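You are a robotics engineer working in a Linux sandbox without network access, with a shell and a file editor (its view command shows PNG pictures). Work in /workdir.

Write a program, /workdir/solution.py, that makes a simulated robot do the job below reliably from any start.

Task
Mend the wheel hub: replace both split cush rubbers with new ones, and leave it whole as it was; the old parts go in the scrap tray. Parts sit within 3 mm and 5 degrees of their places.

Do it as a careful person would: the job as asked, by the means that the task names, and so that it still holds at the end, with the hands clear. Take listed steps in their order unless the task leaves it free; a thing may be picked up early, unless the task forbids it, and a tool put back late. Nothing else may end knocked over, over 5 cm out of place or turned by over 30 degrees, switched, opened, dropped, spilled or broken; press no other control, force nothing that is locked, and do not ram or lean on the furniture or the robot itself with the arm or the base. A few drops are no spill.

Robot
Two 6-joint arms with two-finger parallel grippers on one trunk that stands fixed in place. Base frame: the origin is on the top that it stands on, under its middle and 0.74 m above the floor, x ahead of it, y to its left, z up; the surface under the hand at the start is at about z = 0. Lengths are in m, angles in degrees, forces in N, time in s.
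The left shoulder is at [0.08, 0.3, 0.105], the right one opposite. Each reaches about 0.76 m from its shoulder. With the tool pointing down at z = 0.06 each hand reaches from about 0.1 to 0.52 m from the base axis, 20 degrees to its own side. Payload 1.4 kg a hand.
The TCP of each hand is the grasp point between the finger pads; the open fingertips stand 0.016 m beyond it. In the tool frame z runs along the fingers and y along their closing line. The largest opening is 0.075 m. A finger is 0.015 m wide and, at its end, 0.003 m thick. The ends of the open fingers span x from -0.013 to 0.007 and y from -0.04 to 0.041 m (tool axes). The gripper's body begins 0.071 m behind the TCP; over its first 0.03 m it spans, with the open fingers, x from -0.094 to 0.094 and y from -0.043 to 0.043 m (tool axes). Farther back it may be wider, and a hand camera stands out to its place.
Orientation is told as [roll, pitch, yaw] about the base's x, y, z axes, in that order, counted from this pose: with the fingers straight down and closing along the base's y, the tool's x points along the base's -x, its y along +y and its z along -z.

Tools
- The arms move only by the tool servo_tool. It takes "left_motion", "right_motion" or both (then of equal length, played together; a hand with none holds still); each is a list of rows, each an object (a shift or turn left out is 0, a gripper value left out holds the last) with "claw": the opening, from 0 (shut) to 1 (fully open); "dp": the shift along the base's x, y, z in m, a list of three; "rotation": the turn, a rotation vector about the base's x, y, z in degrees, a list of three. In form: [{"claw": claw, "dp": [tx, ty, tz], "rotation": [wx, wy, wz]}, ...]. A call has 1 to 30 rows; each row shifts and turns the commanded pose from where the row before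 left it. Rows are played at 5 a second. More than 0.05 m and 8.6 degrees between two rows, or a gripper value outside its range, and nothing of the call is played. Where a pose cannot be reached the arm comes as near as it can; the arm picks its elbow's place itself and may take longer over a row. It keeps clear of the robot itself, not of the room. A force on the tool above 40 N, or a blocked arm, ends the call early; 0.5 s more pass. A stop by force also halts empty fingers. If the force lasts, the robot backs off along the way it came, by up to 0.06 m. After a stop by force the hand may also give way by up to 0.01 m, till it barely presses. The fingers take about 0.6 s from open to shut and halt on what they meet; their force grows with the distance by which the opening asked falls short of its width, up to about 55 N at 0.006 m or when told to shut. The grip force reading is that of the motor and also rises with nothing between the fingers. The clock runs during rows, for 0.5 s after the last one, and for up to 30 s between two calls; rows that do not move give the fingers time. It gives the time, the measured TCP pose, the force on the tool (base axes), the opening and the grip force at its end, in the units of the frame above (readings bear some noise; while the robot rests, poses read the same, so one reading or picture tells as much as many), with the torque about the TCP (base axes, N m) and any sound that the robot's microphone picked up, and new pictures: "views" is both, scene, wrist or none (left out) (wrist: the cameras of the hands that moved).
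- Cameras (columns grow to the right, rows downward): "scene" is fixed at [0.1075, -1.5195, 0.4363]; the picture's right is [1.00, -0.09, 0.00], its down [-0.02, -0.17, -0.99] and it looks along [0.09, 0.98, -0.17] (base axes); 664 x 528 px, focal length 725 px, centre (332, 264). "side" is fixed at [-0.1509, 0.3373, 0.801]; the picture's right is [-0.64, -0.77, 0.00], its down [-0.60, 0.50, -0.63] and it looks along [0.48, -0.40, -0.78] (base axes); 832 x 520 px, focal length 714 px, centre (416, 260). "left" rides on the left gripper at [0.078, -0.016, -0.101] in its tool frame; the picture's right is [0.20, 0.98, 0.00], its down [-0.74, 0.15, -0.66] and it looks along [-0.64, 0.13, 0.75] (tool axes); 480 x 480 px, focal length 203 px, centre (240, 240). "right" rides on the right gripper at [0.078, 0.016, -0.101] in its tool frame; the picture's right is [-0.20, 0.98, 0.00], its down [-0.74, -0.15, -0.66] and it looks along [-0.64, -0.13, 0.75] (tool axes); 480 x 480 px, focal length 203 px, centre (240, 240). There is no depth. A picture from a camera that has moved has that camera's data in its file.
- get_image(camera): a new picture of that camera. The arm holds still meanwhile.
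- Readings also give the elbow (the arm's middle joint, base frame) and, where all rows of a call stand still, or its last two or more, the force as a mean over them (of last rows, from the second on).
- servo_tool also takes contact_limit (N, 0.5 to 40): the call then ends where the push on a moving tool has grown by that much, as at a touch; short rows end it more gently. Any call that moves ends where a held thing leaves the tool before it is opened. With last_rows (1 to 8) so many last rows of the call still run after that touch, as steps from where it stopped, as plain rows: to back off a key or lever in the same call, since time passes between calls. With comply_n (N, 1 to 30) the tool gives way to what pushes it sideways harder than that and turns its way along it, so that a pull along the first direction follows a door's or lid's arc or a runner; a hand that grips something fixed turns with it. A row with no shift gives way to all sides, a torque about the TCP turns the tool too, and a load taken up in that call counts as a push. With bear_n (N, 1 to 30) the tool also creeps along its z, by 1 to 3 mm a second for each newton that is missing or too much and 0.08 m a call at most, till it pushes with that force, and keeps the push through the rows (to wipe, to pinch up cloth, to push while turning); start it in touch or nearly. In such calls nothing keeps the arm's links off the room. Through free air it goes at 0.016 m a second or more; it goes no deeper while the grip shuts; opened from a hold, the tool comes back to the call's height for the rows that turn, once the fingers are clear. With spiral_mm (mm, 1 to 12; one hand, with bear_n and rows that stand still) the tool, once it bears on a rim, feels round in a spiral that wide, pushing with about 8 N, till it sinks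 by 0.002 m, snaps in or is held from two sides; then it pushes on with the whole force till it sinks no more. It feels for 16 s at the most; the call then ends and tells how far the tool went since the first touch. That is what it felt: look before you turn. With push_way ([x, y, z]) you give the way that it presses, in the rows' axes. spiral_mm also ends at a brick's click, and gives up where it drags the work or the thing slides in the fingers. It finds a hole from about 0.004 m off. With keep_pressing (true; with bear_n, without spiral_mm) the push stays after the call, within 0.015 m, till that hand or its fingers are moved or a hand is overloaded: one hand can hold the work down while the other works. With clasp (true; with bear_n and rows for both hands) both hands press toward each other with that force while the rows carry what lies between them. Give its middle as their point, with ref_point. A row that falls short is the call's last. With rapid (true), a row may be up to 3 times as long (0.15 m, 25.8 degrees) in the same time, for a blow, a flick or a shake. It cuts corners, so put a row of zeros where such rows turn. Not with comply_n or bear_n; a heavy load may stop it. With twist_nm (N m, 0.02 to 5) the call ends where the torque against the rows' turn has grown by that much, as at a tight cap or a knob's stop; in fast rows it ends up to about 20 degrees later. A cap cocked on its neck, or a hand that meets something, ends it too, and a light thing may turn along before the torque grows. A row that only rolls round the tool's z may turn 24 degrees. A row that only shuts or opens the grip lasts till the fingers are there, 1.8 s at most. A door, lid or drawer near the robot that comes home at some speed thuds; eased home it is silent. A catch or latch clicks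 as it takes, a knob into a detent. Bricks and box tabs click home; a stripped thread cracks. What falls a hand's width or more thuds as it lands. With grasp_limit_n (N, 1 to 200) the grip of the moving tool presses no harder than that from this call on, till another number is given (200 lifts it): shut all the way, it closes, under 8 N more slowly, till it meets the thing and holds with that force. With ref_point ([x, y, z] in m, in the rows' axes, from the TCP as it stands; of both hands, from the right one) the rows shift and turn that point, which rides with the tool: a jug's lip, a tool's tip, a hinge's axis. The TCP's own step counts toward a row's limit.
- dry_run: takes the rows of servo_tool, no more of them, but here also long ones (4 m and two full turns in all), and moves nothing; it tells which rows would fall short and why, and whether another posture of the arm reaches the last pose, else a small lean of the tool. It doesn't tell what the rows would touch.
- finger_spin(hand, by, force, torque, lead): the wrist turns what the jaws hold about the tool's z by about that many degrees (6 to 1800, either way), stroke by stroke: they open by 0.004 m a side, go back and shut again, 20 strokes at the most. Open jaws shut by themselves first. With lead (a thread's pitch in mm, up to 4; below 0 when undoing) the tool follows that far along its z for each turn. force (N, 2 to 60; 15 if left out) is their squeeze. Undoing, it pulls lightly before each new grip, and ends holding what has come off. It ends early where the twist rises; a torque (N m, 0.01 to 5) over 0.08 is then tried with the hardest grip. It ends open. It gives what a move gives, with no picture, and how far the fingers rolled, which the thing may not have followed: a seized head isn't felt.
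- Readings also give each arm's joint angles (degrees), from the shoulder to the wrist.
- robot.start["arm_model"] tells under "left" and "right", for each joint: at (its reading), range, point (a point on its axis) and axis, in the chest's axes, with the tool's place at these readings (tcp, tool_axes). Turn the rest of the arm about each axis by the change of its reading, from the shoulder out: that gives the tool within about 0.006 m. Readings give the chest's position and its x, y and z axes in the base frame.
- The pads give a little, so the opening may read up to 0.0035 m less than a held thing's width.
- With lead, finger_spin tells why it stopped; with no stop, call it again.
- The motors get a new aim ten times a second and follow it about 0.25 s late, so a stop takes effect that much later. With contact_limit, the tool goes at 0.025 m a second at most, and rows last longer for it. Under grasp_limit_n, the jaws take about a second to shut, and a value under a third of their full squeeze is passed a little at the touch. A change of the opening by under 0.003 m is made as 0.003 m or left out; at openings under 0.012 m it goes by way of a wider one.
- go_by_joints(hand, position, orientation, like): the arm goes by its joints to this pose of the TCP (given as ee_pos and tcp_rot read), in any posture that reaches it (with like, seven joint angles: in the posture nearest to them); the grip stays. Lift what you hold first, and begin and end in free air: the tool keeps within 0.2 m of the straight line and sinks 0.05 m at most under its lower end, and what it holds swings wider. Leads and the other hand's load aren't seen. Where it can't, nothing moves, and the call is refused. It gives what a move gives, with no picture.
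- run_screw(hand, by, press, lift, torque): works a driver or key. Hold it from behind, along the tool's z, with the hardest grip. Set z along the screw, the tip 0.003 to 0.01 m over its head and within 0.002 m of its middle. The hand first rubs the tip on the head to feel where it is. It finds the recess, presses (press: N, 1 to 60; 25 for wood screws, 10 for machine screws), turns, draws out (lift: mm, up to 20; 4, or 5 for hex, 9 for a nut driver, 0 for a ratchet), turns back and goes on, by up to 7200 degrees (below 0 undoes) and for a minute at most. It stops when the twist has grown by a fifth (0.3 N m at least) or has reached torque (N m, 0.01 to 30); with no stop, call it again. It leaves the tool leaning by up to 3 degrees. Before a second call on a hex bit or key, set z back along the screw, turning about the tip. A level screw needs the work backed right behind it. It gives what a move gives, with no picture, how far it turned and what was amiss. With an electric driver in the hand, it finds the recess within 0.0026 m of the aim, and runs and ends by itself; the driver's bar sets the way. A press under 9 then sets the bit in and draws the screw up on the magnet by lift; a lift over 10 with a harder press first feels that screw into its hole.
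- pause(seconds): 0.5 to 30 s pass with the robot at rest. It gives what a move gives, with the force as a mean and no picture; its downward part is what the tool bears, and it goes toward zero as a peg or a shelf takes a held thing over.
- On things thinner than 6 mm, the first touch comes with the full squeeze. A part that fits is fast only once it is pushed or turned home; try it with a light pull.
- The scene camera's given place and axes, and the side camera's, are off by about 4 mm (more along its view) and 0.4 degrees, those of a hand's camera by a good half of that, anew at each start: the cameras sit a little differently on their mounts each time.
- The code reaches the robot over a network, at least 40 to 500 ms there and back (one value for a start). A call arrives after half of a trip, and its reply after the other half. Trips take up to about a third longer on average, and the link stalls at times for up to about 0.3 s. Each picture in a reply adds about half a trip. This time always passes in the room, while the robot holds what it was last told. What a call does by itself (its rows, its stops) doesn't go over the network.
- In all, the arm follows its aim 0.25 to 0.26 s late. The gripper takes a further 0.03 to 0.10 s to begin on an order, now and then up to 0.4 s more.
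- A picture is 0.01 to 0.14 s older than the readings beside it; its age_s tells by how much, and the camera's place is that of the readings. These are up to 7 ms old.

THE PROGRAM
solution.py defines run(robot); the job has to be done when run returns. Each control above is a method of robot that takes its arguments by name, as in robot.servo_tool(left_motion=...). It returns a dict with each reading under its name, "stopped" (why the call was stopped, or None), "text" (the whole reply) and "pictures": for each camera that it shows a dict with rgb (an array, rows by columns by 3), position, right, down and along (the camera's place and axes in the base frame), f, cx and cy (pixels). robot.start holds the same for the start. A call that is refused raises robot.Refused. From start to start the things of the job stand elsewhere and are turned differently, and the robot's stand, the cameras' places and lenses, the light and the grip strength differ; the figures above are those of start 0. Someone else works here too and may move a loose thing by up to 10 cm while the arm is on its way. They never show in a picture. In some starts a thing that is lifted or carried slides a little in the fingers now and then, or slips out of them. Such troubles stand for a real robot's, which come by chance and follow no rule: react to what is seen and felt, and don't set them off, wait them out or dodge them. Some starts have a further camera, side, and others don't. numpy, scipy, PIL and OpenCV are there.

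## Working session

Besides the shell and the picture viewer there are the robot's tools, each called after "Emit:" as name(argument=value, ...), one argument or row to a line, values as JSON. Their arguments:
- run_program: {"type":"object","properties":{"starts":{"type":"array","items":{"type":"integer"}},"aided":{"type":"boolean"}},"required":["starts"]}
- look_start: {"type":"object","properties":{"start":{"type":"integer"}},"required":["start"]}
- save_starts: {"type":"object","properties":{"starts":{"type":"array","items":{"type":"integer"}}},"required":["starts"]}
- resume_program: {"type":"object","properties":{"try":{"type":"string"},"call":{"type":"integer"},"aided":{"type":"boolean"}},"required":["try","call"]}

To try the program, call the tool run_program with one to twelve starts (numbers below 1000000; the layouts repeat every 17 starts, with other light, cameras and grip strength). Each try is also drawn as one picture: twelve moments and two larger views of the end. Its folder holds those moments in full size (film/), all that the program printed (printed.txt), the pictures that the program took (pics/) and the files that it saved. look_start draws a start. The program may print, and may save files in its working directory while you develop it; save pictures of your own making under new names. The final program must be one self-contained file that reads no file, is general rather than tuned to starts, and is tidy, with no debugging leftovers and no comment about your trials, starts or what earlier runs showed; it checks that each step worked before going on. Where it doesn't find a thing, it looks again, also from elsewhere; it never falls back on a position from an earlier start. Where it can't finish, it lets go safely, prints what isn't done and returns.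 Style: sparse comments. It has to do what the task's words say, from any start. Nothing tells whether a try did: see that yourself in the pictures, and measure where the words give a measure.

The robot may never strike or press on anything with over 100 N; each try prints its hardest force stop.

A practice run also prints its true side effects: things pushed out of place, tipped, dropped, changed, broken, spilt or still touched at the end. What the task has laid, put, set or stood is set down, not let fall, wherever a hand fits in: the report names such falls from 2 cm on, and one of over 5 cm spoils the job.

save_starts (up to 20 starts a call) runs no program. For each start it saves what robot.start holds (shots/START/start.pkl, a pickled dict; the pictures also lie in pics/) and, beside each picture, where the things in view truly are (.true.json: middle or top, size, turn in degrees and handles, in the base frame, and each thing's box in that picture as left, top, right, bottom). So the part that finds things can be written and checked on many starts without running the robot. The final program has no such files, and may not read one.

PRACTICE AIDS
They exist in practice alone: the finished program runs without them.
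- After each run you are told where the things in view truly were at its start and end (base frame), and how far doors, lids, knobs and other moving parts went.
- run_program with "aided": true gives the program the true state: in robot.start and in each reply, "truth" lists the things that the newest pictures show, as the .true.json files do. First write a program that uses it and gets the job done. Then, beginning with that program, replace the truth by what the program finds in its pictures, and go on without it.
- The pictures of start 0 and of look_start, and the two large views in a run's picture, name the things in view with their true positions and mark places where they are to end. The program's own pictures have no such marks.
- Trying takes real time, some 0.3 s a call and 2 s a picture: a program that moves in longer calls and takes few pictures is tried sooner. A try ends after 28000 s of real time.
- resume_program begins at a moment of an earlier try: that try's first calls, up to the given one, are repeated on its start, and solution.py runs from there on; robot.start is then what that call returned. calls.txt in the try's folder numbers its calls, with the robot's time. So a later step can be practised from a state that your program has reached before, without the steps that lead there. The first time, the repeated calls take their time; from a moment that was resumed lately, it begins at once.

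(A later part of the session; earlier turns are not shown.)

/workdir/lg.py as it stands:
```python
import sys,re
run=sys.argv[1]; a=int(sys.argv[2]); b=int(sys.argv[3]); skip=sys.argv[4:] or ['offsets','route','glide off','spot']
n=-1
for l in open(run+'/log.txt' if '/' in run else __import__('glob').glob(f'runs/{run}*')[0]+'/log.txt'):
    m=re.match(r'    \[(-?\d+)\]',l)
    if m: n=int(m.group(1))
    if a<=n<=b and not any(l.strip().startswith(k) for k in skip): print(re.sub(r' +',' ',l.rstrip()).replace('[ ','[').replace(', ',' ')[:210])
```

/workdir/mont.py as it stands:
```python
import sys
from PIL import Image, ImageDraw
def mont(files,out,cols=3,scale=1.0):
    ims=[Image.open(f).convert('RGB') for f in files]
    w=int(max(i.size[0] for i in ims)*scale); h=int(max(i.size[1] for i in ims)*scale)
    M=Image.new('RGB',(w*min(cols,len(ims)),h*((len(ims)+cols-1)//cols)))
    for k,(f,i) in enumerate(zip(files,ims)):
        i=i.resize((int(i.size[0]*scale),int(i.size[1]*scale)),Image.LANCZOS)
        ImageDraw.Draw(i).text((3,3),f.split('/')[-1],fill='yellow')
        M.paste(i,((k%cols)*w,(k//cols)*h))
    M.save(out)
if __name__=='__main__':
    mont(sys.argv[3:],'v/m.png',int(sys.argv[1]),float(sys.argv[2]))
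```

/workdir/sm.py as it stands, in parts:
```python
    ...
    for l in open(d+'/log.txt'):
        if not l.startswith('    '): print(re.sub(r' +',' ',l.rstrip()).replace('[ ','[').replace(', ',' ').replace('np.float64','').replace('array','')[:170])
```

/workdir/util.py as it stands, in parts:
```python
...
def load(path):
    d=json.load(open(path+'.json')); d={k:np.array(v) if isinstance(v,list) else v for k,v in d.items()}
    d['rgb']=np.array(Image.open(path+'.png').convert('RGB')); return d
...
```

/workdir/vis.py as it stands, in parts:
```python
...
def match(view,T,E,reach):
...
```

Emit:
run_program(
  starts=[52,55,56,57,58,59,60,61,62,63],
  aided=true,
)

```text
start 52: the program ran to its end; ended at 400 s after 145 calls; force stops 0; side effects: none; picture: runs/025_start52/film.png
truly, at the start (base frame, m): cush rubber middle [0.091, 0.09, 0.014], turned 154.0 degrees; cush rubber middle [0.223, 0.027, 0.062], turned -90.0 degrees; cush rubber middle [0.162, 0.176, 0.014], turned 131.0 degrees; cush rubber middle [0.274, -0.044, 0.062], turned -90.0 degrees; sprocket carrier middle [0.26, 0.0, 0.082], turned -90.0 degrees; axle spacer middle [0.26, 0.0, 0.112], turned -90.0 degrees; split cush rubber middle [0.223, -0.027, 0.062], turned -90.0 degrees; scrap tray top [0.251, 0.291, 0.004], turned 160.0 degrees; cork friction plate middle [0.365, -0.4, 0.016], turned -12.0 degrees; cork friction plate middle [0.205, -0.4, 0.016], turned -64.0 degrees; scrap tray middle [0.251, 0.291, 0.015], turned 160.0 degrees; ribbed board middle [0.365, -0.48, 0.007], turned -90.0 degrees; ribbed board middle [0.205, -0.48, 0.007], turned -90.0 degrees; wheel hub leaflet middle [0.495, -0.089, 0.133], turned -95.0 degrees; cork friction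 plate middle [0.365, -0.56, 0.016], turned -38.0 degrees; cork friction plate middle [0.205, -0.56, 0.016], turned -90.0 degrees
truly, at the end (base frame, m): cush rubber middle [0.315, 0.013, 0.062], turned -85.0 degrees; cush rubber middle [0.091, 0.09, 0.014], turned 154.0 degrees; cush rubber middle [0.23, 0.032, 0.062], turned -85.0 degrees; cush rubber middle [0.162, 0.176, 0.014], turned 131.0 degrees; cush rubber middle [0.288, -0.033, 0.062], turned -85.0 degrees; sprocket carrier middle [0.27, 0.009, 0.082], turned -85.0 degrees; axle spacer middle [0.1, -0.191, 0.013], turned -119.0 degrees; split cush rubber middle [0.279, 0.053, 0.062], turned -85.0 degrees; split cush rubber middle [0.235, -0.021, 0.062], turned -85.0 degrees; scrap tray top [0.251, 0.291, 0.004], turned 160.0 degrees; cork friction plate middle [0.205, -0.4, 0.016], turned -64.0 degrees; scrap tray middle [0.251, 0.291, 0.015], turned 160.0 degrees; ribbed board middle [0.205, -0.48, 0.007], turned -90.0 degrees; cork friction plate middle [0.365, -0.4, 0.016], turned -12.0 degrees; cork friction plate middle [0.205, -0.56, 0.016], turned -90.0 degrees; ribbed board middle [0.365, -0.48, 0.007], turned -90.0 degrees
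! inject 13 ['hover', 'park'] 3 of 13
! 13 dropped
! inject 48 ['hover', 'mount'] 9 of 12
! 48 dropped
! 72 dropped
! 93 the fingers did not get round the carrier
! 99 the fingers did not get round the carrier
! 111 the arm did not get where it was sent

start 55: the program ran to its end; ended at 181 s after 78 calls; force stops 0; side effects: none; picture: runs/025_start55/film.png
truly, at the start (base frame, m): cush rubber middle [0.439, -0.122, 0.014], turned -99.0 degrees; cush rubber middle [0.208, 0.093, 0.014], turned -34.0 degrees; sprocket carrier middle [0.31, -0.05, 0.082], turned -90.0 degrees; axle spacer middle [0.31, -0.05, 0.112], turned -90.0 degrees; scrap tray top [0.36, 0.17, 0.004], turned -90.0 degrees; scrap tray middle [0.36, 0.17, 0.015], turned -90.0 degrees; cork friction plate middle [0.415, -0.45, 0.016], turned -12.0 degrees; cork friction plate middle [0.255, -0.45, 0.016], turned -64.0 degrees; ribbed board middle [0.415, -0.53, 0.007], turned -90.0 degrees; wheel hub middle [0.31, -0.05, 0.033], turned -90.0 degrees; wheel hub leaflet middle [0.592, -0.071, 0.133], turned -91.0 degrees; ribbed board middle [0.255, -0.53, 0.007], turned -90.0 degrees; cork friction plate middle [0.415, -0.61, 0.016], turned -38.0 degrees; cork friction plate middle [0.255, -0.61, 0.016], turned -90.0 degrees
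truly, at the end (base frame, m): cush rubber middle [0.356, -0.05, 0.062], turned -90.0 degrees; cush rubber middle [0.439, -0.122, 0.014], turned -99.0 degrees; cush rubber middle [0.273, -0.023, 0.062], turned -90.0 degrees; cush rubber middle [0.208, 0.093, 0.014], turned -34.0 degrees; cush rubber middle [0.324, -0.094, 0.062], turned -90.0 degrees; sprocket carrier middle [0.31, -0.05, 0.082], turned -90.0 degrees; axle spacer middle [0.313, -0.053, 0.116], turned -100.0 degrees; split cush rubber middle [0.324, -0.006, 0.062], turned -90.0 degrees; split cush rubber middle [0.273, -0.077, 0.062], turned -90.0 degrees; scrap tray top [0.36, 0.17, 0.004], turned -90.0 degrees; cork friction plate middle [0.255, -0.45, 0.016], turned -64.0 degrees; ribbed board middle [0.255, -0.53, 0.007], turned -90.0 degrees; scrap tray middle [0.36, 0.17, 0.015], turned -90.0 degrees; cork friction plate middle [0.415, -0.45, 0.016], turned -12.0 degrees; cork friction plate middle [0.255, -0.61, 0.016], turned -90.0 degrees; ribbed board middle [0.415, -0.53, 0.007], turned -90.0 degrees
! inject 13 ['hover', 'park'] 11 of 17
! 13 dropped
! 30 dropped
! inject 45 ['hover', 'mount'] 3 of 13
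! 45 dropped

start 56: the program ran to its end; ended at 239 s after 101 calls; force stops 0; side effects: none; picture: runs/025_start56/film.png
truly, at the start (base frame, m): cush rubber middle [0.126, 0.102, 0.014], turned -93.0 degrees; cush rubber middle [0.273, -0.023, 0.062], turned -90.0 degrees; cush rubber middle [0.118, 0.048, 0.014], turned -139.0 degrees; cush rubber middle [0.324, -0.094, 0.062], turned -90.0 degrees; sprocket carrier middle [0.31, -0.05, 0.082], turned -90.0 degrees; axle spacer middle [0.31, -0.05, 0.112], turned -90.0 degrees; split cush rubber middle [0.273, -0.077, 0.062], turned -90.0 degrees; scrap tray top [0.36, 0.17, 0.004], turned -90.0 degrees; scrap tray middle [0.36, 0.17, 0.015], turned -90.0 degrees; cork friction plate middle [0.415, -0.45, 0.016], turned -12.0 degrees; cork friction plate middle [0.255, -0.45, 0.016], turned -64.0 degrees; ribbed board middle [0.415, -0.53, 0.007], turned -90.0 degrees; wheel hub middle [0.31, -0.05, 0.033], turned -90.0 degrees; wheel hub leaflet middle [0.558, 0.065, 0.133], turned -89.0 degrees; ribbed board middle [0.255, -0.53, 0.007], turned -90.0 degrees; cork friction plate middle [0.415, -0.61, 0.016], turned -38.0 degrees
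truly, at the end (base frame, m): cush rubber middle [0.356, -0.05, 0.062], turned -90.0 degrees; cush rubber middle [0.126, 0.102, 0.014], turned -93.0 degrees; cush rubber middle [0.273, -0.022, 0.062], turned -90.0 degrees; cush rubber middle [0.118, 0.048, 0.014], turned -139.0 degrees; cush rubber middle [0.324, -0.094, 0.062], turned -90.0 degrees; sprocket carrier middle [0.31, -0.05, 0.082], turned -163.0 degrees; axle spacer middle [0.136, -0.135, 0.013], turned 121.0 degrees; split cush rubber middle [0.325, -0.006, 0.062], turned -90.0 degrees; split cush rubber middle [0.273, -0.077, 0.062], turned -90.0 degrees; scrap tray top [0.36, 0.17, 0.004], turned -90.0 degrees; cork friction plate middle [0.255, -0.45, 0.016], turned -64.0 degrees; ribbed board middle [0.255, -0.53, 0.007], turned -90.0 degrees; scrap tray middle [0.36, 0.17, 0.015], turned -90.0 degrees; cork friction plate middle [0.255, -0.61, 0.016], turned -90.0 degrees; cork friction plate middle [0.415, -0.45, 0.016], turned -12.0 degrees; ribbed board middle [0.415, -0.53, 0.007], turned -90.0 degrees
! inject 13 ['hover', 'park'] 6 of 17
! 13 dropped
! inject 46 ['hover', 'mount'] 12 of 15
! 46 dropped
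! 71 the carrier is not where it was thought to be
! 73 the carrier is not where it was thought to be

start 57: the program ran to its end; ended at 186 s after 91 calls; force stops 0; side effects: none; picture: runs/025_start57/film.png
truly, at the start (base frame, m): cush rubber middle [0.341, -0.165, 0.014], turned 27.0 degrees; cush rubber middle [0.286, 0.109, 0.014], turned 170.0 degrees; cush rubber middle [0.324, -0.094, 0.062], turned -90.0 degrees; sprocket carrier middle [0.31, -0.05, 0.082], turned -90.0 degrees; axle spacer middle [0.31, -0.05, 0.112], turned -90.0 degrees; split cush rubber middle [0.273, -0.077, 0.062], turned -90.0 degrees; scrap tray top [0.239, 0.27, 0.004], turned -27.0 degrees; cork friction plate middle [0.415, -0.45, 0.016], turned -12.0 degrees; scrap tray middle [0.239, 0.27, 0.015], turned -27.0 degrees; cork friction plate middle [0.255, -0.45, 0.016], turned -64.0 degrees; wheel hub leaflet middle [0.556, -0.108, 0.133], turned -81.0 degrees; ribbed board middle [0.415, -0.53, 0.007], turned -90.0 degrees; wheel hub middle [0.31, -0.05, 0.033], turned -90.0 degrees; ribbed board middle [0.255, -0.53, 0.007], turned -90.0 degrees; cork friction plate middle [0.415, -0.61, 0.016], turned -38.0 degrees; cork friction plate middle [0.255, -0.61, 0.016], turned -90.0 degrees
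truly, at the end (base frame, m): cush rubber middle [0.356, -0.049, 0.062], turned -90.0 degrees; cush rubber middle [0.341, -0.165, 0.014], turned 27.0 degrees; cush rubber middle [0.273, -0.022, 0.062], turned -90.0 degrees; cush rubber middle [0.286, 0.109, 0.014], turned 170.0 degrees; cush rubber middle [0.324, -0.093, 0.062], turned -90.0 degrees; sprocket carrier middle [0.31, -0.049, 0.082], turned -90.0 degrees; axle spacer middle [0.107, -0.249, 0.013], turned 180.0 degrees; split cush rubber middle [0.324, -0.006, 0.062], turned -90.0 degrees; split cush rubber middle [0.273, -0.076, 0.062], turned -90.0 degrees; scrap tray top [0.239, 0.27, 0.004], turned -27.0 degrees; cork friction plate middle [0.255, -0.45, 0.016], turned -64.0 degrees; scrap tray middle [0.239, 0.27, 0.015], turned -27.0 degrees; ribbed board middle [0.255, -0.53, 0.007], turned -90.0 degrees; cork friction plate middle [0.415, -0.45, 0.016], turned -12.0 degrees; cork friction plate middle [0.255, -0.61, 0.016], turned -90.0 degrees; ribbed board middle [0.415, -0.53, 0.007], turned -90.0 degrees
! inject 14 ['hover', 'park'] 7 of 13
! 14 dropped
! inject 46 ['hover', 'mount'] 5 of 13
! 46 dropped

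start 58: the program ran to its end; ended at 225 s after 107 calls; force stops 0; side effects: none; picture: runs/025_start58/film.png
truly, at the start (base frame, m): cush rubber middle [0.151, 0.147, 0.014], turned -69.0 degrees; cush rubber middle [0.198, 0.237, 0.014], turned 41.0 degrees; sprocket carrier middle [0.31, -0.05, 0.082], turned -90.0 degrees; axle spacer middle [0.31, -0.05, 0.112], turned -90.0 degrees; scrap tray top [0.36, 0.17, 0.004], turned -90.0 degrees; scrap tray middle [0.36, 0.17, 0.015], turned -90.0 degrees; cork friction plate middle [0.415, -0.45, 0.016], turned -12.0 degrees; wheel hub leaflet middle [0.563, -0.132, 0.133], turned -92.0 degrees; cork friction plate middle [0.255, -0.45, 0.016], turned -64.0 degrees; ribbed board middle [0.415, -0.53, 0.007], turned -90.0 degrees; wheel hub middle [0.31, -0.05, 0.033], turned -90.0 degrees; ribbed board middle [0.255, -0.53, 0.007], turned -90.0 degrees; cork friction plate middle [0.415, -0.61, 0.016], turned -38.0 degrees; cork friction plate middle [0.255, -0.61, 0.016], turned -90.0 degrees
truly, at the end (base frame, m): cush rubber middle [0.356, -0.05, 0.062], turned -90.0 degrees; cush rubber middle [0.151, 0.147, 0.014], turned -69.0 degrees; cush rubber middle [0.273, -0.023, 0.062], turned -90.0 degrees; cush rubber middle [0.198, 0.237, 0.014], turned 41.0 degrees; cush rubber middle [0.324, -0.094, 0.062], turned -90.0 degrees; sprocket carrier middle [0.31, -0.05, 0.082], turned -90.0 degrees; axle spacer middle [0.641, -0.402, 0.013], turned -177.0 degrees; split cush rubber middle [0.324, -0.006, 0.062], turned -90.0 degrees; scrap tray top [0.36, 0.17, 0.004], turned -90.0 degrees; cork friction plate middle [0.255, -0.45, 0.016], turned -64.0 degrees; ribbed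 board middle [0.255, -0.53, 0.007], turned -90.0 degrees; scrap tray middle [0.36, 0.17, 0.015], turned -90.0 degrees; cork friction plate middle [0.255, -0.61, 0.016], turned -90.0 degrees; cork friction plate middle [0.414, -0.451, 0.016], turned -13.0 degrees; ribbed board middle [0.415, -0.53, 0.007], turned -90.0 degrees; cork friction plate middle [0.415, -0.61, 0.016], turned -38.0 degrees
! inject 13 ['hover', 'park'] 8 of 16
! 13 dropped
! inject 46 ['hover', 'mount'] 7 of 14
! 46 dropped
! 59 the fingers did not get round the carrier
! 64 the fingers did not get round the carrier

start 59: the program ran to its end; ended at 117 s after 50 calls; force stops 0; side effects: none; picture: runs/025_start59/film.png
truly, at the start (base frame, m): cush rubber middle [0.007, 0.42, 0.014], turned -30.0 degrees; cush rubber middle [0.33, 0.322, 0.014], turned 177.0 degrees; sprocket carrier middle [0.26, 0.2, 0.082], turned -90.0 degrees; axle spacer middle [0.26, 0.2, 0.112], turned -90.0 degrees; scrap tray top [0.21, 0.519, 0.004], turned -22.0 degrees; ribbed board middle [0.365, -0.28, 0.007], turned -90.0 degrees; cork friction plate middle [0.365, -0.36, 0.016], turned -38.0 degrees; wheel hub leaflet middle [0.541, 0.231, 0.133], turned -91.0 degrees; cork friction plate middle [0.365, -0.2, 0.016], turned -12.0 degrees; wheel hub middle [0.26, 0.2, 0.033], turned -90.0 degrees; ribbed board middle [0.205, -0.28, 0.007], turned -90.0 degrees; cork friction plate middle [0.205, -0.36, 0.016], turned -90.0 degrees; cork friction plate middle [0.205, -0.2, 0.016], turned -64.0 degrees; parts board middle [0.38, -0.55, 0.011], turned -90.0 degrees; clutch leaflet middle [0.555, -0.55, 0.133], turned -90.0 degrees; scrap tray middle [0.21, 0.519, 0.015],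 turned -22.0 degrees
truly, at the end (base frame, m): cush rubber middle [0.007, 0.42, 0.014], turned -30.0 degrees; cush rubber middle [0.33, 0.322, 0.014], turned 177.0 degrees; sprocket carrier middle [0.26, 0.2, 0.082], turned -90.0 degrees; axle spacer middle [0.26, 0.2, 0.112], turned -90.0 degrees; scrap tray top [0.21, 0.519, 0.004], turned -22.0 degrees; cork friction plate middle [0.205, -0.36, 0.016], turned -90.0 degrees; scrap tray middle [0.21, 0.519, 0.015], turned -22.0 degrees; ribbed board middle [0.205, -0.28, 0.007], turned -90.0 degrees; cork friction plate middle [0.365, -0.36, 0.016], turned -38.0 degrees; wheel hub middle [0.26, 0.2, 0.033], turned -90.0 degrees; ribbed board middle [0.365, -0.28, 0.007], turned -90.0 degrees; parts board middle [0.38, -0.55, 0.011], turned -90.0 degrees; cork friction plate middle [0.205, -0.2, 0.016], turned -64.0 degrees; cork friction plate middle [0.365, -0.2, 0.016], turned -12.0 degrees; wheel hub leaflet middle [0.541, 0.231, 0.133], turned -91.0 degrees; clutch leaflet middle [0.555, -0.55, 0.133], turned -90.0 degrees
! inject 16 ['hover', 'park'] 10 of 16
! 16 dropped
! 26 the carrier is not where it was thought to be

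start 60: the program ran to its end; ended at 233 s after 94 calls; force stops 0; side effects: none; picture: runs/025_start60/film.png
truly, at the start (base frame, m): cush rubber middle [0.306, 0.0, 0.062], turned -90.0 degrees; cush rubber middle [0.001, 0.108, 0.014], turned 12.0 degrees; cush rubber middle [0.135, 0.04, 0.014], turned -89.0 degrees; cush rubber middle [0.274, -0.044, 0.062], turned -90.0 degrees; sprocket carrier middle [0.26, 0.0, 0.082], turned -90.0 degrees; axle spacer middle [0.26, 0.0, 0.112], turned -90.0 degrees; split cush rubber middle [0.223, -0.027, 0.062], turned -90.0 degrees; scrap tray top [0.31, 0.22, 0.004], turned -90.0 degrees; cork friction plate middle [0.365, -0.4, 0.016], turned -12.0 degrees; scrap tray middle [0.31, 0.22, 0.015], turned -90.0 degrees; ribbed board middle [0.365, -0.48, 0.007], turned -90.0 degrees; cork friction plate middle [0.205, -0.4, 0.016], turned -64.0 degrees; cork friction plate middle [0.365, -0.56, 0.016], turned -38.0 degrees; ribbed board middle [0.205, -0.48, 0.007], turned -90.0 degrees; wheel hub leaflet middle [0.525, 0.023, 0.133], turned -94.0 degrees; wheel hub middle [0.26, 0.0, 0.033], turned -90.0 degrees
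truly, at the end (base frame, m): cush rubber middle [0.306, 0.0, 0.062], turned -90.0 degrees; cush rubber middle [0.001, 0.108, 0.014], turned 12.0 degrees; cush rubber middle [0.223, 0.027, 0.062], turned -90.0 degrees; cush rubber middle [0.135, 0.04, 0.014], turned -89.0 degrees; cush rubber middle [0.274, -0.044, 0.062], turned -90.0 degrees; sprocket carrier middle [0.26, 0.0, 0.082], turned -90.0 degrees; axle spacer middle [0.115, -0.25, 0.013], turned 125.0 degrees; split cush rubber middle [0.274, 0.044, 0.062], turned -90.0 degrees; split cush rubber middle [0.223, -0.027, 0.062], turned -90.0 degrees; scrap tray top [0.31, 0.22, 0.004], turned -90.0 degrees; cork friction plate middle [0.205, -0.4, 0.016], turned -64.0 degrees; ribbed board middle [0.205, -0.48, 0.007], turned -90.0 degrees; cork friction plate middle [0.205, -0.56, 0.016], turned -90.0 degrees; scrap tray middle [0.31, 0.22, 0.015], turned -90.0 degrees; cork friction plate middle [0.365, -0.4, 0.016], turned -12.0 degrees; ribbed board middle [0.365, -0.48, 0.007], turned -90.0 degrees
! inject 22 ['hover', 'park'] 4 of 13
! 22 dropped
! inject 62 ['hover', 'mount'] 3 of 21
! 62 dropped

start 61: the program ran to its end; ended at 125 s after 46 calls; force stops 0; side effects: none; picture: runs/025_start61/film.png
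truly, at the start (base frame, m): cush rubber middle [0.279, 0.274, 0.014], turned 99.0 degrees; cush rubber middle [0.143, 0.152, 0.014], turned -23.0 degrees; sprocket carrier middle [0.31, 0.15, 0.082], turned -90.0 degrees; axle spacer middle [0.31, 0.15, 0.112], turned -90.0 degrees; scrap tray top [0.204, 0.481, 0.004], turned -55.0 degrees; cork friction plate middle [0.415, -0.25, 0.016], turned -12.0 degrees; ribbed board middle [0.415, -0.33, 0.007], turned -90.0 degrees; cork friction plate middle [0.415, -0.41, 0.016], turned -38.0 degrees; wheel hub leaflet middle [0.56, 0.226, 0.133], turned -83.0 degrees; cork friction plate middle [0.255, -0.25, 0.016], turned -64.0 degrees; ribbed board middle [0.255, -0.33, 0.007], turned -90.0 degrees; wheel hub middle [0.31, 0.15, 0.033], turned -90.0 degrees; cork friction plate middle [0.255, -0.41, 0.016], turned -90.0 degrees; scrap tray middle [0.204, 0.481, 0.015], turned -55.0 degrees; parts board middle [0.43, -0.6, 0.011], turned -90.0 degrees; clutch leaflet middle [0.605, -0.6, 0.133], turned -90.0 degrees
truly, at the end (base frame, m): cush rubber middle [0.279, 0.274, 0.014], turned 99.0 degrees; cush rubber middle [0.143, 0.152, 0.014], turned -23.0 degrees; sprocket carrier middle [0.31, 0.15, 0.082], turned -162.0 degrees; axle spacer middle [0.218, -0.166, 0.013], turned 29.0 degrees; scrap tray top [0.204, 0.481, 0.004], turned -55.0 degrees; cork friction plate middle [0.255, -0.41, 0.016], turned -90.0 degrees; scrap tray middle [0.204, 0.481, 0.015], turned -55.0 degrees; ribbed board middle [0.255, -0.33, 0.007], turned -90.0 degrees; cork friction plate middle [0.255, -0.25, 0.016], turned -64.0 degrees; cork friction plate middle [0.415, -0.41, 0.016], turned -38.0 degrees; ribbed board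 middle [0.415, -0.33, 0.007], turned -90.0 degrees; cork friction plate middle [0.415, -0.25, 0.016], turned -12.0 degrees; wheel hub middle [0.31, 0.15, 0.033], turned -90.0 degrees; parts board middle [0.43, -0.6, 0.011], turned -90.0 degrees; wheel hub leaflet middle [0.56, 0.226, 0.133], turned -83.0 degrees; steel clutch plate middle [0.255, -0.79, 0.015], turned -79.0 degrees
! inject 14 ['hover', 'park'] 15 of 21
! 14 dropped

start 62: the program ran to its end; ended at 176 s after 89 calls; force stops 0; side effects: none; picture: runs/025_start62/film.png
truly, at the start (base frame, m): cush rubber middle [0.351, 0.111, 0.014], turned -105.0 degrees; cush rubber middle [0.137, 0.039, 0.014], turned 30.0 degrees; sprocket carrier middle [0.31, -0.05, 0.082], turned -90.0 degrees; axle spacer middle [0.31, -0.05, 0.112], turned -90.0 degrees; scrap tray top [0.245, 0.25, 0.004], turned 115.0 degrees; cork friction plate middle [0.415, -0.45, 0.016], turned -12.0 degrees; scrap tray middle [0.245, 0.25, 0.015], turned 115.0 degrees; cork friction plate middle [0.255, -0.45, 0.016], turned -64.0 degrees; wheel hub leaflet middle [0.55, -0.113, 0.133], turned -80.0 degrees; ribbed board middle [0.415, -0.53, 0.007], turned -90.0 degrees; wheel hub middle [0.31, -0.05, 0.033], turned -90.0 degrees; ribbed board middle [0.255, -0.53, 0.007], turned -90.0 degrees; cork friction plate middle [0.415, -0.61, 0.016], turned -38.0 degrees; cork friction plate middle [0.255, -0.61, 0.016], turned -90.0 degrees
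truly, at the end (base frame, m): cush rubber middle [0.361, -0.046, 0.062], turned -90.0 degrees; cush rubber middle [0.351, 0.111, 0.014], turned -105.0 degrees; cush rubber middle [0.278, -0.019, 0.062], turned -90.0 degrees; cush rubber middle [0.137, 0.039, 0.014], turned 30.0 degrees; cush rubber middle [0.33, -0.09, 0.062], turned -90.0 degrees; sprocket carrier middle [0.247, -0.098, 0.058], turned -75.0 degrees; axle spacer middle [0.164, -0.354, 0.013], turned 107.0 degrees; split cush rubber middle [0.329, -0.002, 0.062], turned -90.0 degrees; split cush rubber middle [0.279, -0.073, 0.062], turned -91.0 degrees; scrap tray top [0.245, 0.25, 0.004], turned 115.0 degrees; cork friction plate middle [0.255, -0.45, 0.016], turned -64.0 degrees; scrap tray middle [0.245, 0.25, 0.015], turned 115.0 degrees; ribbed board middle [0.255, -0.53, 0.007], turned -90.0 degrees; cork friction plate middle [0.255, -0.61, 0.016], turned -90.0 degrees; cork friction plate middle [0.415, -0.45, 0.016], turned -12.0 degrees; ribbed board middle [0.415, -0.53, 0.007], turned -90.0 degrees
! inject 13 ['hover', 'park'] 4 of 16
! 13 dropped
! 22 the fingers did not get round the carrier
! 28 the fingers did not get round the carrier
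! 34 the fingers did not get round the carrier
! 40 the fingers did not get round the carrier
! 46 the fingers did not get round the carrier
! 52 the fingers did not get round the carrier
! 58 the fingers did not get round the carrier
! 64 the fingers did not get round the carrier
! 70 the fingers did not get round the carrier
! 76 the fingers did not get round the carrier
! 82 the fingers did not get round the carrier
Not finished (the fingers did not get round the carrier): 2 split rubber(s) not in the scrap tray; 2 pocket(s) without a good rubber; the carrier is not back on the hub

start 63: the program ran to its end; ended at 263 s after 102 calls; force stops 0; side effects: split rubber was dropped, not set down; picture: runs/025_start63/film.png
truly, at the start (base frame, m): cush rubber middle [0.095, 0.123, 0.014], turned 89.0 degrees; cush rubber middle [0.196, 0.077, 0.014], turned -127.0 degrees; sprocket carrier middle [0.31, -0.05, 0.082], turned -90.0 degrees; axle spacer middle [0.31, -0.05, 0.112], turned -90.0 degrees; scrap tray top [0.311, 0.22, 0.004], turned -176.0 degrees; scrap tray middle [0.311, 0.22, 0.015], turned -176.0 degrees; cork friction plate middle [0.415, -0.45, 0.016], turned -12.0 degrees; cork friction plate middle [0.255, -0.45, 0.016], turned -64.0 degrees; ribbed board middle [0.415, -0.53, 0.007], turned -90.0 degrees; wheel hub leaflet middle [0.547, 0.077, 0.133], turned -93.0 degrees; wheel hub middle [0.31, -0.05, 0.033], turned -90.0 degrees; ribbed board middle [0.255, -0.53, 0.007], turned -90.0 degrees; cork friction plate middle [0.415, -0.61, 0.016], turned -38.0 degrees; cork friction plate middle [0.255, -0.61, 0.016], turned -90.0 degrees
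truly, at the end (base frame, m): cush rubber middle [0.356, -0.05, 0.062], turned -90.0 degrees; cush rubber middle [0.095, 0.123, 0.014], turned 89.0 degrees; cush rubber middle [0.273, -0.023, 0.062], turned -90.0 degrees; cush rubber middle [0.196, 0.077, 0.014], turned -127.0 degrees; cush rubber middle [0.324, -0.094, 0.062], turned -90.0 degrees; sprocket carrier middle [0.31, -0.05, 0.082], turned -90.0 degrees; axle spacer middle [0.31, -0.051, 0.112], turned -90.0 degrees; split cush rubber middle [0.325, -0.006, 0.062], turned -90.0 degrees; split cush rubber middle [0.467, 0.367, 0.015], turned 84.0 degrees; scrap tray top [0.311, 0.219, 0.004], turned -177.0 degrees; cork friction plate middle [0.255, -0.45, 0.016], turned -64.0 degrees; scrap tray middle [0.311, 0.219, 0.015], turned -177.0 degrees; ribbed board middle [0.255, -0.53, 0.007], turned -90.0 degrees; cork friction plate middle [0.255, -0.61, 0.016], turned -90.0 degrees; cork friction plate middle [0.415, -0.45, 0.016], turned -12.0 degrees; ribbed board middle [0.415, -0.53, 0.007], turned -90.0 degrees
! inject 14 ['hover', 'park'] 6 of 16
! 14 dropped
! 56 the carrier is not where it was thought to be
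! inject 69 ['hover', 'take_carrier'] 1 of 20
! 69 dropped
! 72 dropped
```

```bash
cd /workdir && cat > t_drops.py <<'E'
import pickle,glob,sys,re,numpy as np
for d in sorted(glob.glob(f'runs/{sys.argv[1]}*')):
    R,K=pickle.load(open(d+'/log.pkl','rb')); log=open(d+'/log.txt').read()
    inj=[int(x) for x in re.findall(r'! inject (\d+)',log)]
    for n in [int(x) for x in re.findall(r'! (\d+) dropped',log)]:
        name,r=R[n+1]; s=f"{d[5:]} {n} {'inj' if n in inj else 'REAL'} tcp {r[name+'_ee_pos']} {str(r['stopped'])[:18]}"
        got={}
        for _,r in R[n+1:n+12]:
            for t in r.get('truth') or []:
                if t['name'] in('sprocket carrier','axle spacer','wheel hub') and 'centre' in t: got[t['name']]=t
            if r[name+'_gripper_width']<.05 and _==name and r[name+'_grasp_force']>20 and len(got)==3: break
        print(s,'|',' | '.join(f"{k[:6]} {t['centre']} tilt {t['tilt']}" for k,t in sorted(got.items())))
E
python3 t_drops.py 025; grep -h "! 7[0-9] dropped" -B8 runs/025_start52/log.txt | cut -c1-170 | grep -v TRUTH; grep -h "! 30 dropped" -B12 runs/025_start55/log.txt | cut -c1-170 | grep -v TRUTH
```

```text
025_start52 13 inj tcp [0.1771, -0.113, 0.1683] None | axle s [0.1, -0.191, 0.013] tilt 90 | sprock [0.197, -0.059, 0.058] tilt 44 | wheel  [0.26, 0.0, 0.033] tilt 0
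025_start52 48 inj tcp [0.2488, -0.0034, 0.1532] None | axle s [0.1, -0.191, 0.013] tilt 90 | sprock [0.219, -0.067, 0.066] tilt 52 | wheel  [0.26, 0.0, 0.033] tilt 0
025_start52 72 REAL tcp [0.2041, -0.0782, 0.1261] stopped in row 7 ( | axle s [0.1, -0.191, 0.013] tilt 90 | sprock [0.213, -0.074, 0.064] tilt 51 | wheel  [0.26, 0.0, 0.033] tilt 0
025_start55 13 inj tcp [0.2837, -0.2615, 0.0895] None | axle s [0.289, -0.241, 0.061] tilt 63 | sprock [0.285, -0.239, 0.026] tilt 0 | wheel  [0.31, -0.05, 0.033] tilt 0
025_start55 30 REAL tcp [0.288, -0.2291, 0.1357] stopped in row 3 ( | axle s [0.277, -0.254, 0.06] tilt 53 | sprock [0.274, -0.251, 0.026] tilt 0 | wheel  [0.31, -0.05, 0.033] tilt 0
025_start55 45 inj tcp [0.2073, -0.1508, 0.1628] None | axle s [0.247, -0.199, 0.06] tilt 52 | sprock [0.245, -0.196, 0.026] tilt 0 | wheel  [0.31, -0.05, 0.033] tilt 0
025_start56 13 inj tcp [0.2446, -0.1992, 0.1326] None | axle s [0.21, -0.161, 0.067] tilt 19 | sprock [0.213, -0.151, 0.039] tilt 19 | wheel  [0.31, -0.05, 0.033] tilt 0
025_start56 46 inj tcp [0.3116, -0.0579, 0.1467] None | axle s [0.136, -0.135, 0.013] tilt 90 | sprock [0.236, -0.097, 0.058] tilt 44 | wheel  [0.31, -0.05, 0.033] tilt 0
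025_start57 14 inj tcp [0.2417, -0.2337, 0.1135] None | axle s [0.275, -0.198, 0.07] tilt 59 | sprock [0.28, -0.185, 0.039] tilt 16 | wheel  [0.31, -0.05, 0.033] tilt 0
025_start57 46 inj tcp [0.3013, -0.1201, 0.1572] None | axle s [0.107, -0.249, 0.013] tilt 90 | sprock [0.285, -0.174, 0.041] tilt 24 | wheel  [0.31, -0.049, 0.033] tilt 0
025_start58 13 inj tcp [0.2261, -0.2037, 0.1223] None | axle s [0.211, -0.175, 0.063] tilt 24 | sprock [0.216, -0.171, 0.031] tilt 8 | wheel  [0.31, -0.05, 0.033] tilt 0
025_start58 46 inj tcp [0.3197, -0.101, 0.1612] None | axle s [0.641, -0.402, 0.013] tilt 90 | sprock [0.326, -0.16, 0.049] tilt 33 | wheel  [0.31, -0.05, 0.033] tilt 0
025_start59 16 inj tcp [0.145, -0.0183, 0.1299] None | axle s [0.208, 0.047, 0.062] tilt 8 | sprock [0.212, 0.05, 0.032] tilt 8 | wheel  [0.26, 0.2, 0.033] tilt 0
025_start60 22 inj tcp [0.2039, -0.1341, 0.1528] None | axle s [0.115, -0.25, 0.013] tilt 90 | sprock [0.204, -0.094, 0.054] tilt 41 | wheel  [0.26, 0.0, 0.033] tilt 0
025_start60 62 inj tcp [0.2379, -0.163, 0.1196] None | axle s [0.115, -0.25, 0.013] tilt 90 | sprock [0.253, -0.189, 0.026] tilt 0 | wheel  [0.26, 0.0, 0.033] tilt 0
025_start61 14 inj tcp [0.182, -0.0116, 0.1298] None | axle s [0.218, -0.166, 0.013] tilt 90 | sprock [0.237, -0.023, 0.026] tilt 0 | wheel  [0.31, 0.15, 0.033] tilt 0
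025_start62 13 inj tcp [0.21, -0.1647, 0.1577] None | axle s [0.164, -0.354, 0.013] tilt 90 | sprock [0.242, -0.101, 0.058] tilt 45 | wheel  [0.311, -0.05, 0.033] tilt 0
025_start63 14 inj tcp [0.2191, -0.1836, 0.129] None | axle s [0.215, -0.161, 0.067] tilt 20 | sprock [0.218, -0.151, 0.039] tilt 20 | wheel  [0.31, -0.05, 0.033] tilt 0
025_start63 69 inj tcp [0.2981, -0.2296, 0.159] None | axle s [0.277, -0.265, 0.058] tilt 18 | sprock [0.278, -0.268, 0.026] tilt 0 | wheel  [0.31, -0.05, 0.033] tilt 0
025_start63 72 REAL tcp [0.2272, -0.2442, 0.0841] None | axle s [0.277, -0.265, 0.058] tilt 18 | sprock [0.278, -0.268, 0.026] tilt 0 | wheel  [0.31, -0.05, 0.033] tilt 0
    [71] t 200.7 right [0.204, -0.0781, 0.1261] [12.7, -54.0, 42.5] F [0.8, 0.7, -1.6] w 0.0385 0.0 stopped in row 7 (right hand): the held thing left the tool; the comma
   note 71 stopped in row 7 (right hand): the held thing left the tool; the commanded pose is now the measured one None
   SLIDE 71 sprocket carrier [35.   0.4 10.9] tilt 51 52 w 0.0385
    [72] t 202.4 right [0.2041, -0.0782, 0.1261] [12.6, -54.0, 42.5] F [0.0, -0.2, -0.1] w 0.0385 0.1 stopped in row 7 (right hand): the held thing left the tool; the com
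   note 72 stopped in row 7 (right hand): the held thing left the tool; the commanded pose is now the measured one None
   SLIDE 72 sprocket carrier [35.   0.6 10.9] tilt 51 52 w 0.0385
! 72 dropped
      glide off [ 0.4  0.2 -0.1] [-0.   0.2 -0.1]
      carrier [ 285.8 -239.2   69.7] rot [ -0.3   0.3 -24.9] 0.9
      hold [ 12.3  -0.6 109.1] rot [  53.  -163.7   -3.9] world [ 285.2 -239.5  -20.3] rot [ -0.3   0.3 -24.9]
      route [0.04 0.  ] [0.015 0.   ] 0.69
    [29] t 73.0 right [0.288, -0.2291, 0.1357] [1.5, -7.5, 11.3] F [-1.7, -0.7, -1.5] w 0.0387 0.1 stopped in row 3 (right hand): the held thing left the tool; the comman
   note 29 stopped in row 3 (right hand): the held thing left the tool; the commanded pose is now the measured one None
   SLIDE 29 sprocket carrier [ 34.5 -18.5  77.6] tilt 0 0 w 0.0387
    [30] t 74.7 right [0.288, -0.2291, 0.1357] [1.5, -7.5, 11.3] F [-1.1, -0.6, -0.8] w 0.0387 0.1 stopped in row 3 (right hand): the held thing left the tool; the comman
   note 30 stopped in row 3 (right hand): the held thing left the tool; the commanded pose is now the measured one None
   SLIDE 30 sprocket carrier [ 34.5 -18.5  77.6] tilt 0 0 w 0.0387
! 30 dropped
```

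```bash
cd /workdir && cat > t_cslide.py <<'E'
import glob,re,numpy as np
for f in sorted(glob.glob('runs/019*/log.txt')+glob.glob('runs/02[0-4]*/log.txt')):
    seqs=[];cur=None
    for l in open(f):
        if l.startswith('  take carrier'): cur=[]; seqs.append(cur)
        if l.startswith('  pockets'): cur=None
        m=re.match(r'      hold \[(.*?)\]',l)
        if m and cur is not None: cur.append(np.array(m.group(1).split(),float))
    s=[np.ptp(np.array(q)[:,2]).round(1) for q in seqs if q]
    z=[q[0][2] for q in seqs if q]
    sl=[l.strip()[:40] for l in open(f) if l.startswith('  slid')]
    if max(s,default=0)>1.2 or sl: print(f[5:16],s,z,sl)
E
python3 t_cslide.py | sed 's/np.float64//g'
```

```text
019_start15 [(0.9), (2.2)] [(109.1), (108.6)] []
021_start23 [(0.5), (2.3)] [(109.4), (108.8)] []
021_start35 [(0.0), (1.9)] [(108.6), (109.0)] []
021_start38 [(0.1), (1.9)] [(108.5), (108.9)] []
022_start46 [(0.1), (2.1), (1.0)] [(108.9), (109.1), (108.8)] ['slid 0.85 [ 0.1 -0.1 -2.6]', 'slid 0.91 [ 0.  -0.1 -2.2]', 'slid 0.67 [-0.   0.  -2.3]']
024_start48 [(1.4), (0.5)] [(110.0), (109.6)] []
```

```bash
cd /workdir && python3 lg.py 025_start62 13 28 spot offsets route | cut -c1-190 | head -70; python3 mont.py 2 0.6 runs/025_start62/o01[5-9]*.jpg runs/025_start62/o020*.jpg runs/025_start62/o021*.jpg; ls runs/025_start62/o0[12]*
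```

```text
 [13] t 34.2 right [0.21 -0.1647 0.1577] [2.5 -6.3 24.9] F [0.5 0.2 0.5] w 0.0387 0.1
 SLIDE 13 sprocket carrier [-37.2 34.8 76.8] tilt 44 0 w 0.0387
 TRUTH cush ru [0.356 -0.05 0.062] -90.0 0; sprocke [0.24 -0.102 0.058] -73.0 44; axle sp [0.158 -0.332 0.013] 107.0 90
! 13 dropped
 [14] t 35.5 right [0.21 -0.1646 0.1577] [2.5 -6.3 24.9] F [-0.1 0.7 -0.1] w 0.0595 0.1
 TRUTH axle sp [0.164 -0.354 0.013] 107.0 90
 [15] t 36.8 right [0.2108 -0.1641 0.1711] [2.5 -6.4 24.9] F [-0.6 -0.8 -2.0] w 0.0595 0.1
 glide off [0.8 0.6 -0.5] [0. -0.1 -0. ]
 [16] t 40.1 right [0.222 -0.4048 0.2066] [3.0 -22.3 -40.9] F [-0.5 1.1 -0.5] w 0.0595 0.0
 [17] t 42.5 left [0.234 0.153 0.2229] [-0.4 -27.6 -37.9] F [-0.9 1.0 -1.6] w 0.0749 0.0
 TRUTH cush ru [0.324 -0.094 0.062] -90.0 0; split c [0.324 -0.006 0.062] -90.0 0
 [18] t 45.0 left [0.2688 0.3003 0.2133] [0.2 -26.7 1.6] F [0.9 -0.1 1.3] w 0.0749 0.0
 [19] t 48.5 right [0.2183 -0.1603 0.2183] [4.6 -22.9 34.4] F [-2.2 -0.4 -4.4] w 0.0746 0.1
 carrier [238.3 -58. 57.5] rot [14.9 -15.4 13.7] 0.11
 carrier [243.4 -116.2 5. ] rot [10.8 -17. 19.5] 0.17
 carrier [250.7 -92.9 31. ] rot [0.1 1.6 7.8] 0.28
 carrier [255.9 -93.6 32.4] rot [-0.4 -16.8 2.6] 0.25
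 carrier [419.4 -6.6 36.7] rot [-5.2 -7.4 4.2] 0.12
 carrier [408.3 4.2 30.3] rot [2.7 -16.9 -5.1] 0.11
 carrier [417.6 -5.2 37.2] rot [6.2 -10.1 19.2] 0.23
 carrier [417. -5.7 38. ] rot [6. -9.7 19. ] 0.23
 carrier [354.9 -158.5 36.8] rot [-2.4 -12.3 33.2] 0.26
 carrier [354.6 -169.8 25.1] rot [8.5 -4.8 21.6] 0.23
 carrier [370.9 -146.2 19.7] rot [-0.3 -4.5 5.2] 0.1
 carrier [370.9 -146.2 19.7] rot [-0.3 -4.5 5.2] 0.1
 carrier [248.6 -116.9 99.9] rot [4.1 3.3 -10.5] 0.17
 carrier [274.3 -174. 92.3] rot [-5.2 14. -0.2] 0.15
 carrier [240.1 -103.3 62.8] rot [27.1 -34.1 6.7] 0.95
 take carrier right [3.13 1.19] [62. -37. 153. 24. 102. -53.]
 [20] t 54.6 right [0.2317 -0.1263 0.1207] [-39.2 -14.8 115.9] F [-1.4 -0.3 0.9] w 0.0595 0.1
 carrier [239.2 -102.3 64.2] rot [28.3 -34.4 6.6] 0.85
 share 0.88
 [21] t 56.2 right [0.2309 -0.1241 0.0881] [-39.9 -15.6 116.5] F [-7.9 -3.7 11.3] w 0.0595 0.1
 TRUTH sprocke [0.241 -0.101 0.058] -73.0 44
 glide off [0.1 0.1 1.6] [-0.2 -0.2 -0. ]
 carrier [239.3 -102.9 61. ] rot [27.9 -33.5 6.7] 0.81
 share 0.83
 [22] t 57.4 right [0.2315 -0.1242 0.0884] [-39.8 -15.7 116.6] F [-6.1 -4.0 4.3] w 0.0595 0.1 stopped in row 1 (right hand): the force on the tool changed by as much as was asked; the comman
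 TRUTH cush ru [0.357 -0.05 0.062] -90.0 0; cush ru [0.325 -0.093 0.062] -90.0 0; sprocke [0.242 -0.1 0.058] -74.0 44; split c [0.325 -0.006 0.062] -90.0 0; split c [0.274 -0.076 0.062] -90.
 glide off [0.3 0.5 20.9] [0.4 -0.9 -0.1]
! 22 the fingers did not get round the carrier
 [23] t 59.0 right [0.2307 -0.122 0.1028] [-39.7 -16.0 117.0] F [0.4 -0.8 -1.8] w 0.0595 0.0
 TRUTH sprocke [0.242 -0.101 0.058] -74.0 45
 glide off [-0.8 2.3 -0.6] [0.2 0.2 0.4]
 [24] t 60.6 right [0.2304 -0.122 0.1174] [-39.6 -16.0 117.0] F [1.1 0.8 -1.9] w 0.0595 0.0
 glide off [-1.2 2.4 -1. ] [0.2 0.3 0.5]
 [25] t 62.3 right [0.2307 -0.1215 0.1322] [-39.7 -16.0 117.1] F [1.8 -0.7 -1.5] w 0.0595 0.0
 glide off [-0.9 3. -1.2] [0.2 0.2 0.5]
 take carrier right [3.25 1.19] [61. -37. 153. 24. 101. -54.]
 [26] t 63.5 right [0.2315 -0.1269 0.1177] [-38.8 -15.8 116.1] F [-0.2 -0.1 -0.5] w 0.0595 0.2
 carrier [240.9 -101.7 64.5] rot [27.8 -35. 6.1] 0.87
 share 0.87
 [27] t 65.0 right [0.2321 -0.1239 0.0885] [-39.8 -15.3 115.9] F [-3.9 -3.0 10.1] w 0.0595 0.1
 TRUTH sprocke [0.242 -0.101 0.058] -74.0 44
 glide off [-0.3 -0.5 1.7] [-0.2 0.2 0.1]
 carrier [240.9 -101.8 62.6] rot [27.9 -34.3 6.3] 0.81
 share 0.84
 [28] t 66.3 right [0.2322 -0.1242 0.0883] [-40.0 -15.0 115.8] F [-3.2 -4.4 5.6] w 0.0595 0.1 stopped in row 1 (right hand): the force on the tool changed by as much as was asked; the comman
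 TRUTH cush ru [0.357 -0.049 0.062] -90.0 0; cush ru [0.274 -0.023 0.062] -90.0 0; sprocke [0.243 -0.1 0.058] -74.0 45
 glide off [-0.3 -0.6 19.4] [-0.3 -0.7 -0.4]
! 28 the fingers did not get round the carrier
runs/025_start62/o012_right.jpg
runs/025_start62/o017_left.jpg
runs/025_start62/o019_right.jpg
runs/025_start62/o020_right.jpg
runs/025_start62/o021_right.jpg
runs/025_start62/o026_right.jpg
runs/025_start62/o027_right.jpg
```

View /workdir/v/m.png

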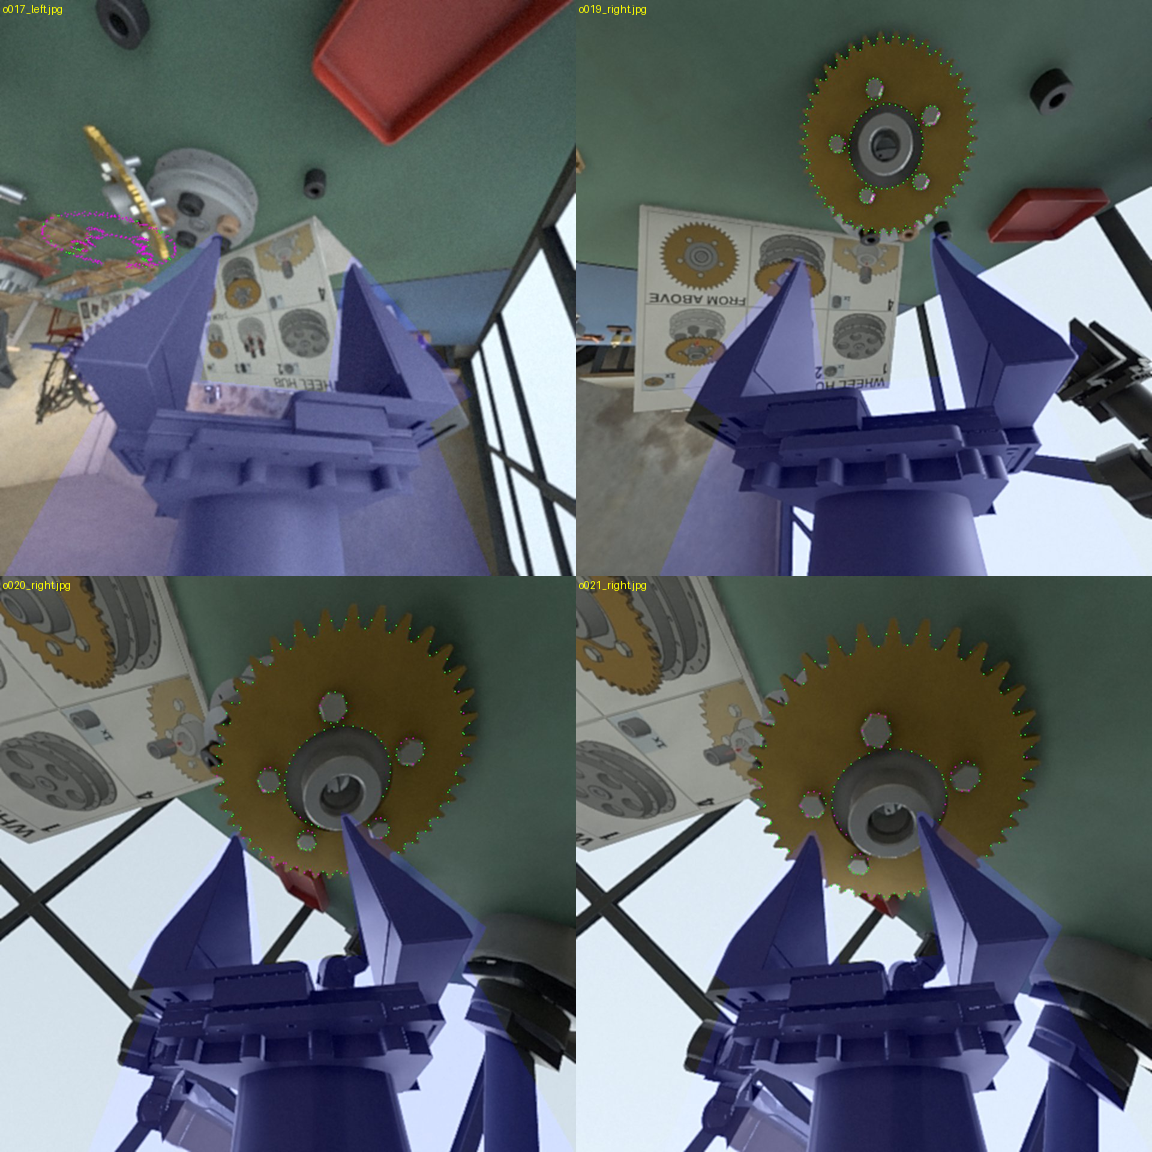

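```bash
cd /workdir && cat t_run.py mont.py crop.py; for s in 52 55 56 59 63; do ls runs/025_start$s/o*.jpg | tail -1; done
```

```text
import pickle, glob, json, numpy as np, cv2
import solution as S, util
def views(run):
    """n -> View as the program had it"""
    R,K=pickle.load(open(run+'/log.pkl','rb'))
    pics=[(f[:-5],json.load(open(f))) for f in sorted(glob.glob(run+'/pics/*.json')) if 'true' not in f]
    out={}
    for k in K:
        for f,d in pics:
            if f.endswith(k['name']) and np.allclose(d['position'],k['position'],atol=1e-6):
                v=S.View(util.load(f)); 
                v.T=S.inv(k['tool'])@k['T']
                for p in S.gripper_outlines(k['width']): v.cover(p)
                v.open=cv2.erode(v.open,np.ones((3,3))); v.T=k['T']; v.tool=k['tool']; v.width=k['width']; v.file=f
                v.truth=R[k['n']+1][1].get('truth'); out[k['n']]=v; break
    return out
import sys
from PIL import Image, ImageDraw
def mont(files,out,cols=3,scale=1.0):
    ims=[Image.open(f).convert('RGB') for f in files]
    w=int(max(i.size[0] for i in ims)*scale); h=int(max(i.size[1] for i in ims)*scale)
    M=Image.new('RGB',(w*min(cols,len(ims)),h*((len(ims)+cols-1)//cols)))
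    for k,(f,i) in enumerate(zip(files,ims)):
        i=i.resize((int(i.size[0]*scale),int(i.size[1]*scale)),Image.LANCZOS)
        ImageDraw.Draw(i).text((3,3),f.split('/')[-1],fill='yellow')
        M.paste(i,((k%cols)*w,(k//cols)*h))
    M.save(out)
if __name__=='__main__':
    mont(sys.argv[3:],'v/m.png',int(sys.argv[1]),float(sys.argv[2]))
import sys,numpy as np,cv2,util,t_run,solution as S
def crop(run,ns,k=8,half=40,gain=0.6,out='v/a.png',cols=4,over=None):
    V=t_run.views(run); ims=[]
    for n in ns:
        v=V[n]; c=v.project(S.apply(v.tool,np.array([[0,0,.02]])))[0].round().astype(int)
        im=np.asarray(v.picture['rgb'])[c[1]-half:c[1]+half,c[0]-half:c[0]+half]
        im=cv2.resize((255*(im/255)**gain).astype(np.uint8),None,fx=k,fy=k,interpolation=cv2.INTER_CUBIC)
        if over:
            for P in over(v,n):
                for u in (v.project(P)-(c-half)+.5)*k-.5: cv2.circle(im,(int(round(u[0])),int(round(u[1]))),1,(255,0,255),-1)
        ims.append(im)
    while len(ims)%cols: ims.append(0*ims[0])
    util.sv(np.vstack([np.hstack(ims[i:i+cols]) for i in range(0,len(ims),cols)]),out)
runs/025_start52/o142_right.jpg
runs/025_start55/o075_right.jpg
runs/025_start56/o098_right.jpg
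runs/025_start59/o047_left.jpg
runs/025_start63/o099_right.jpg
```

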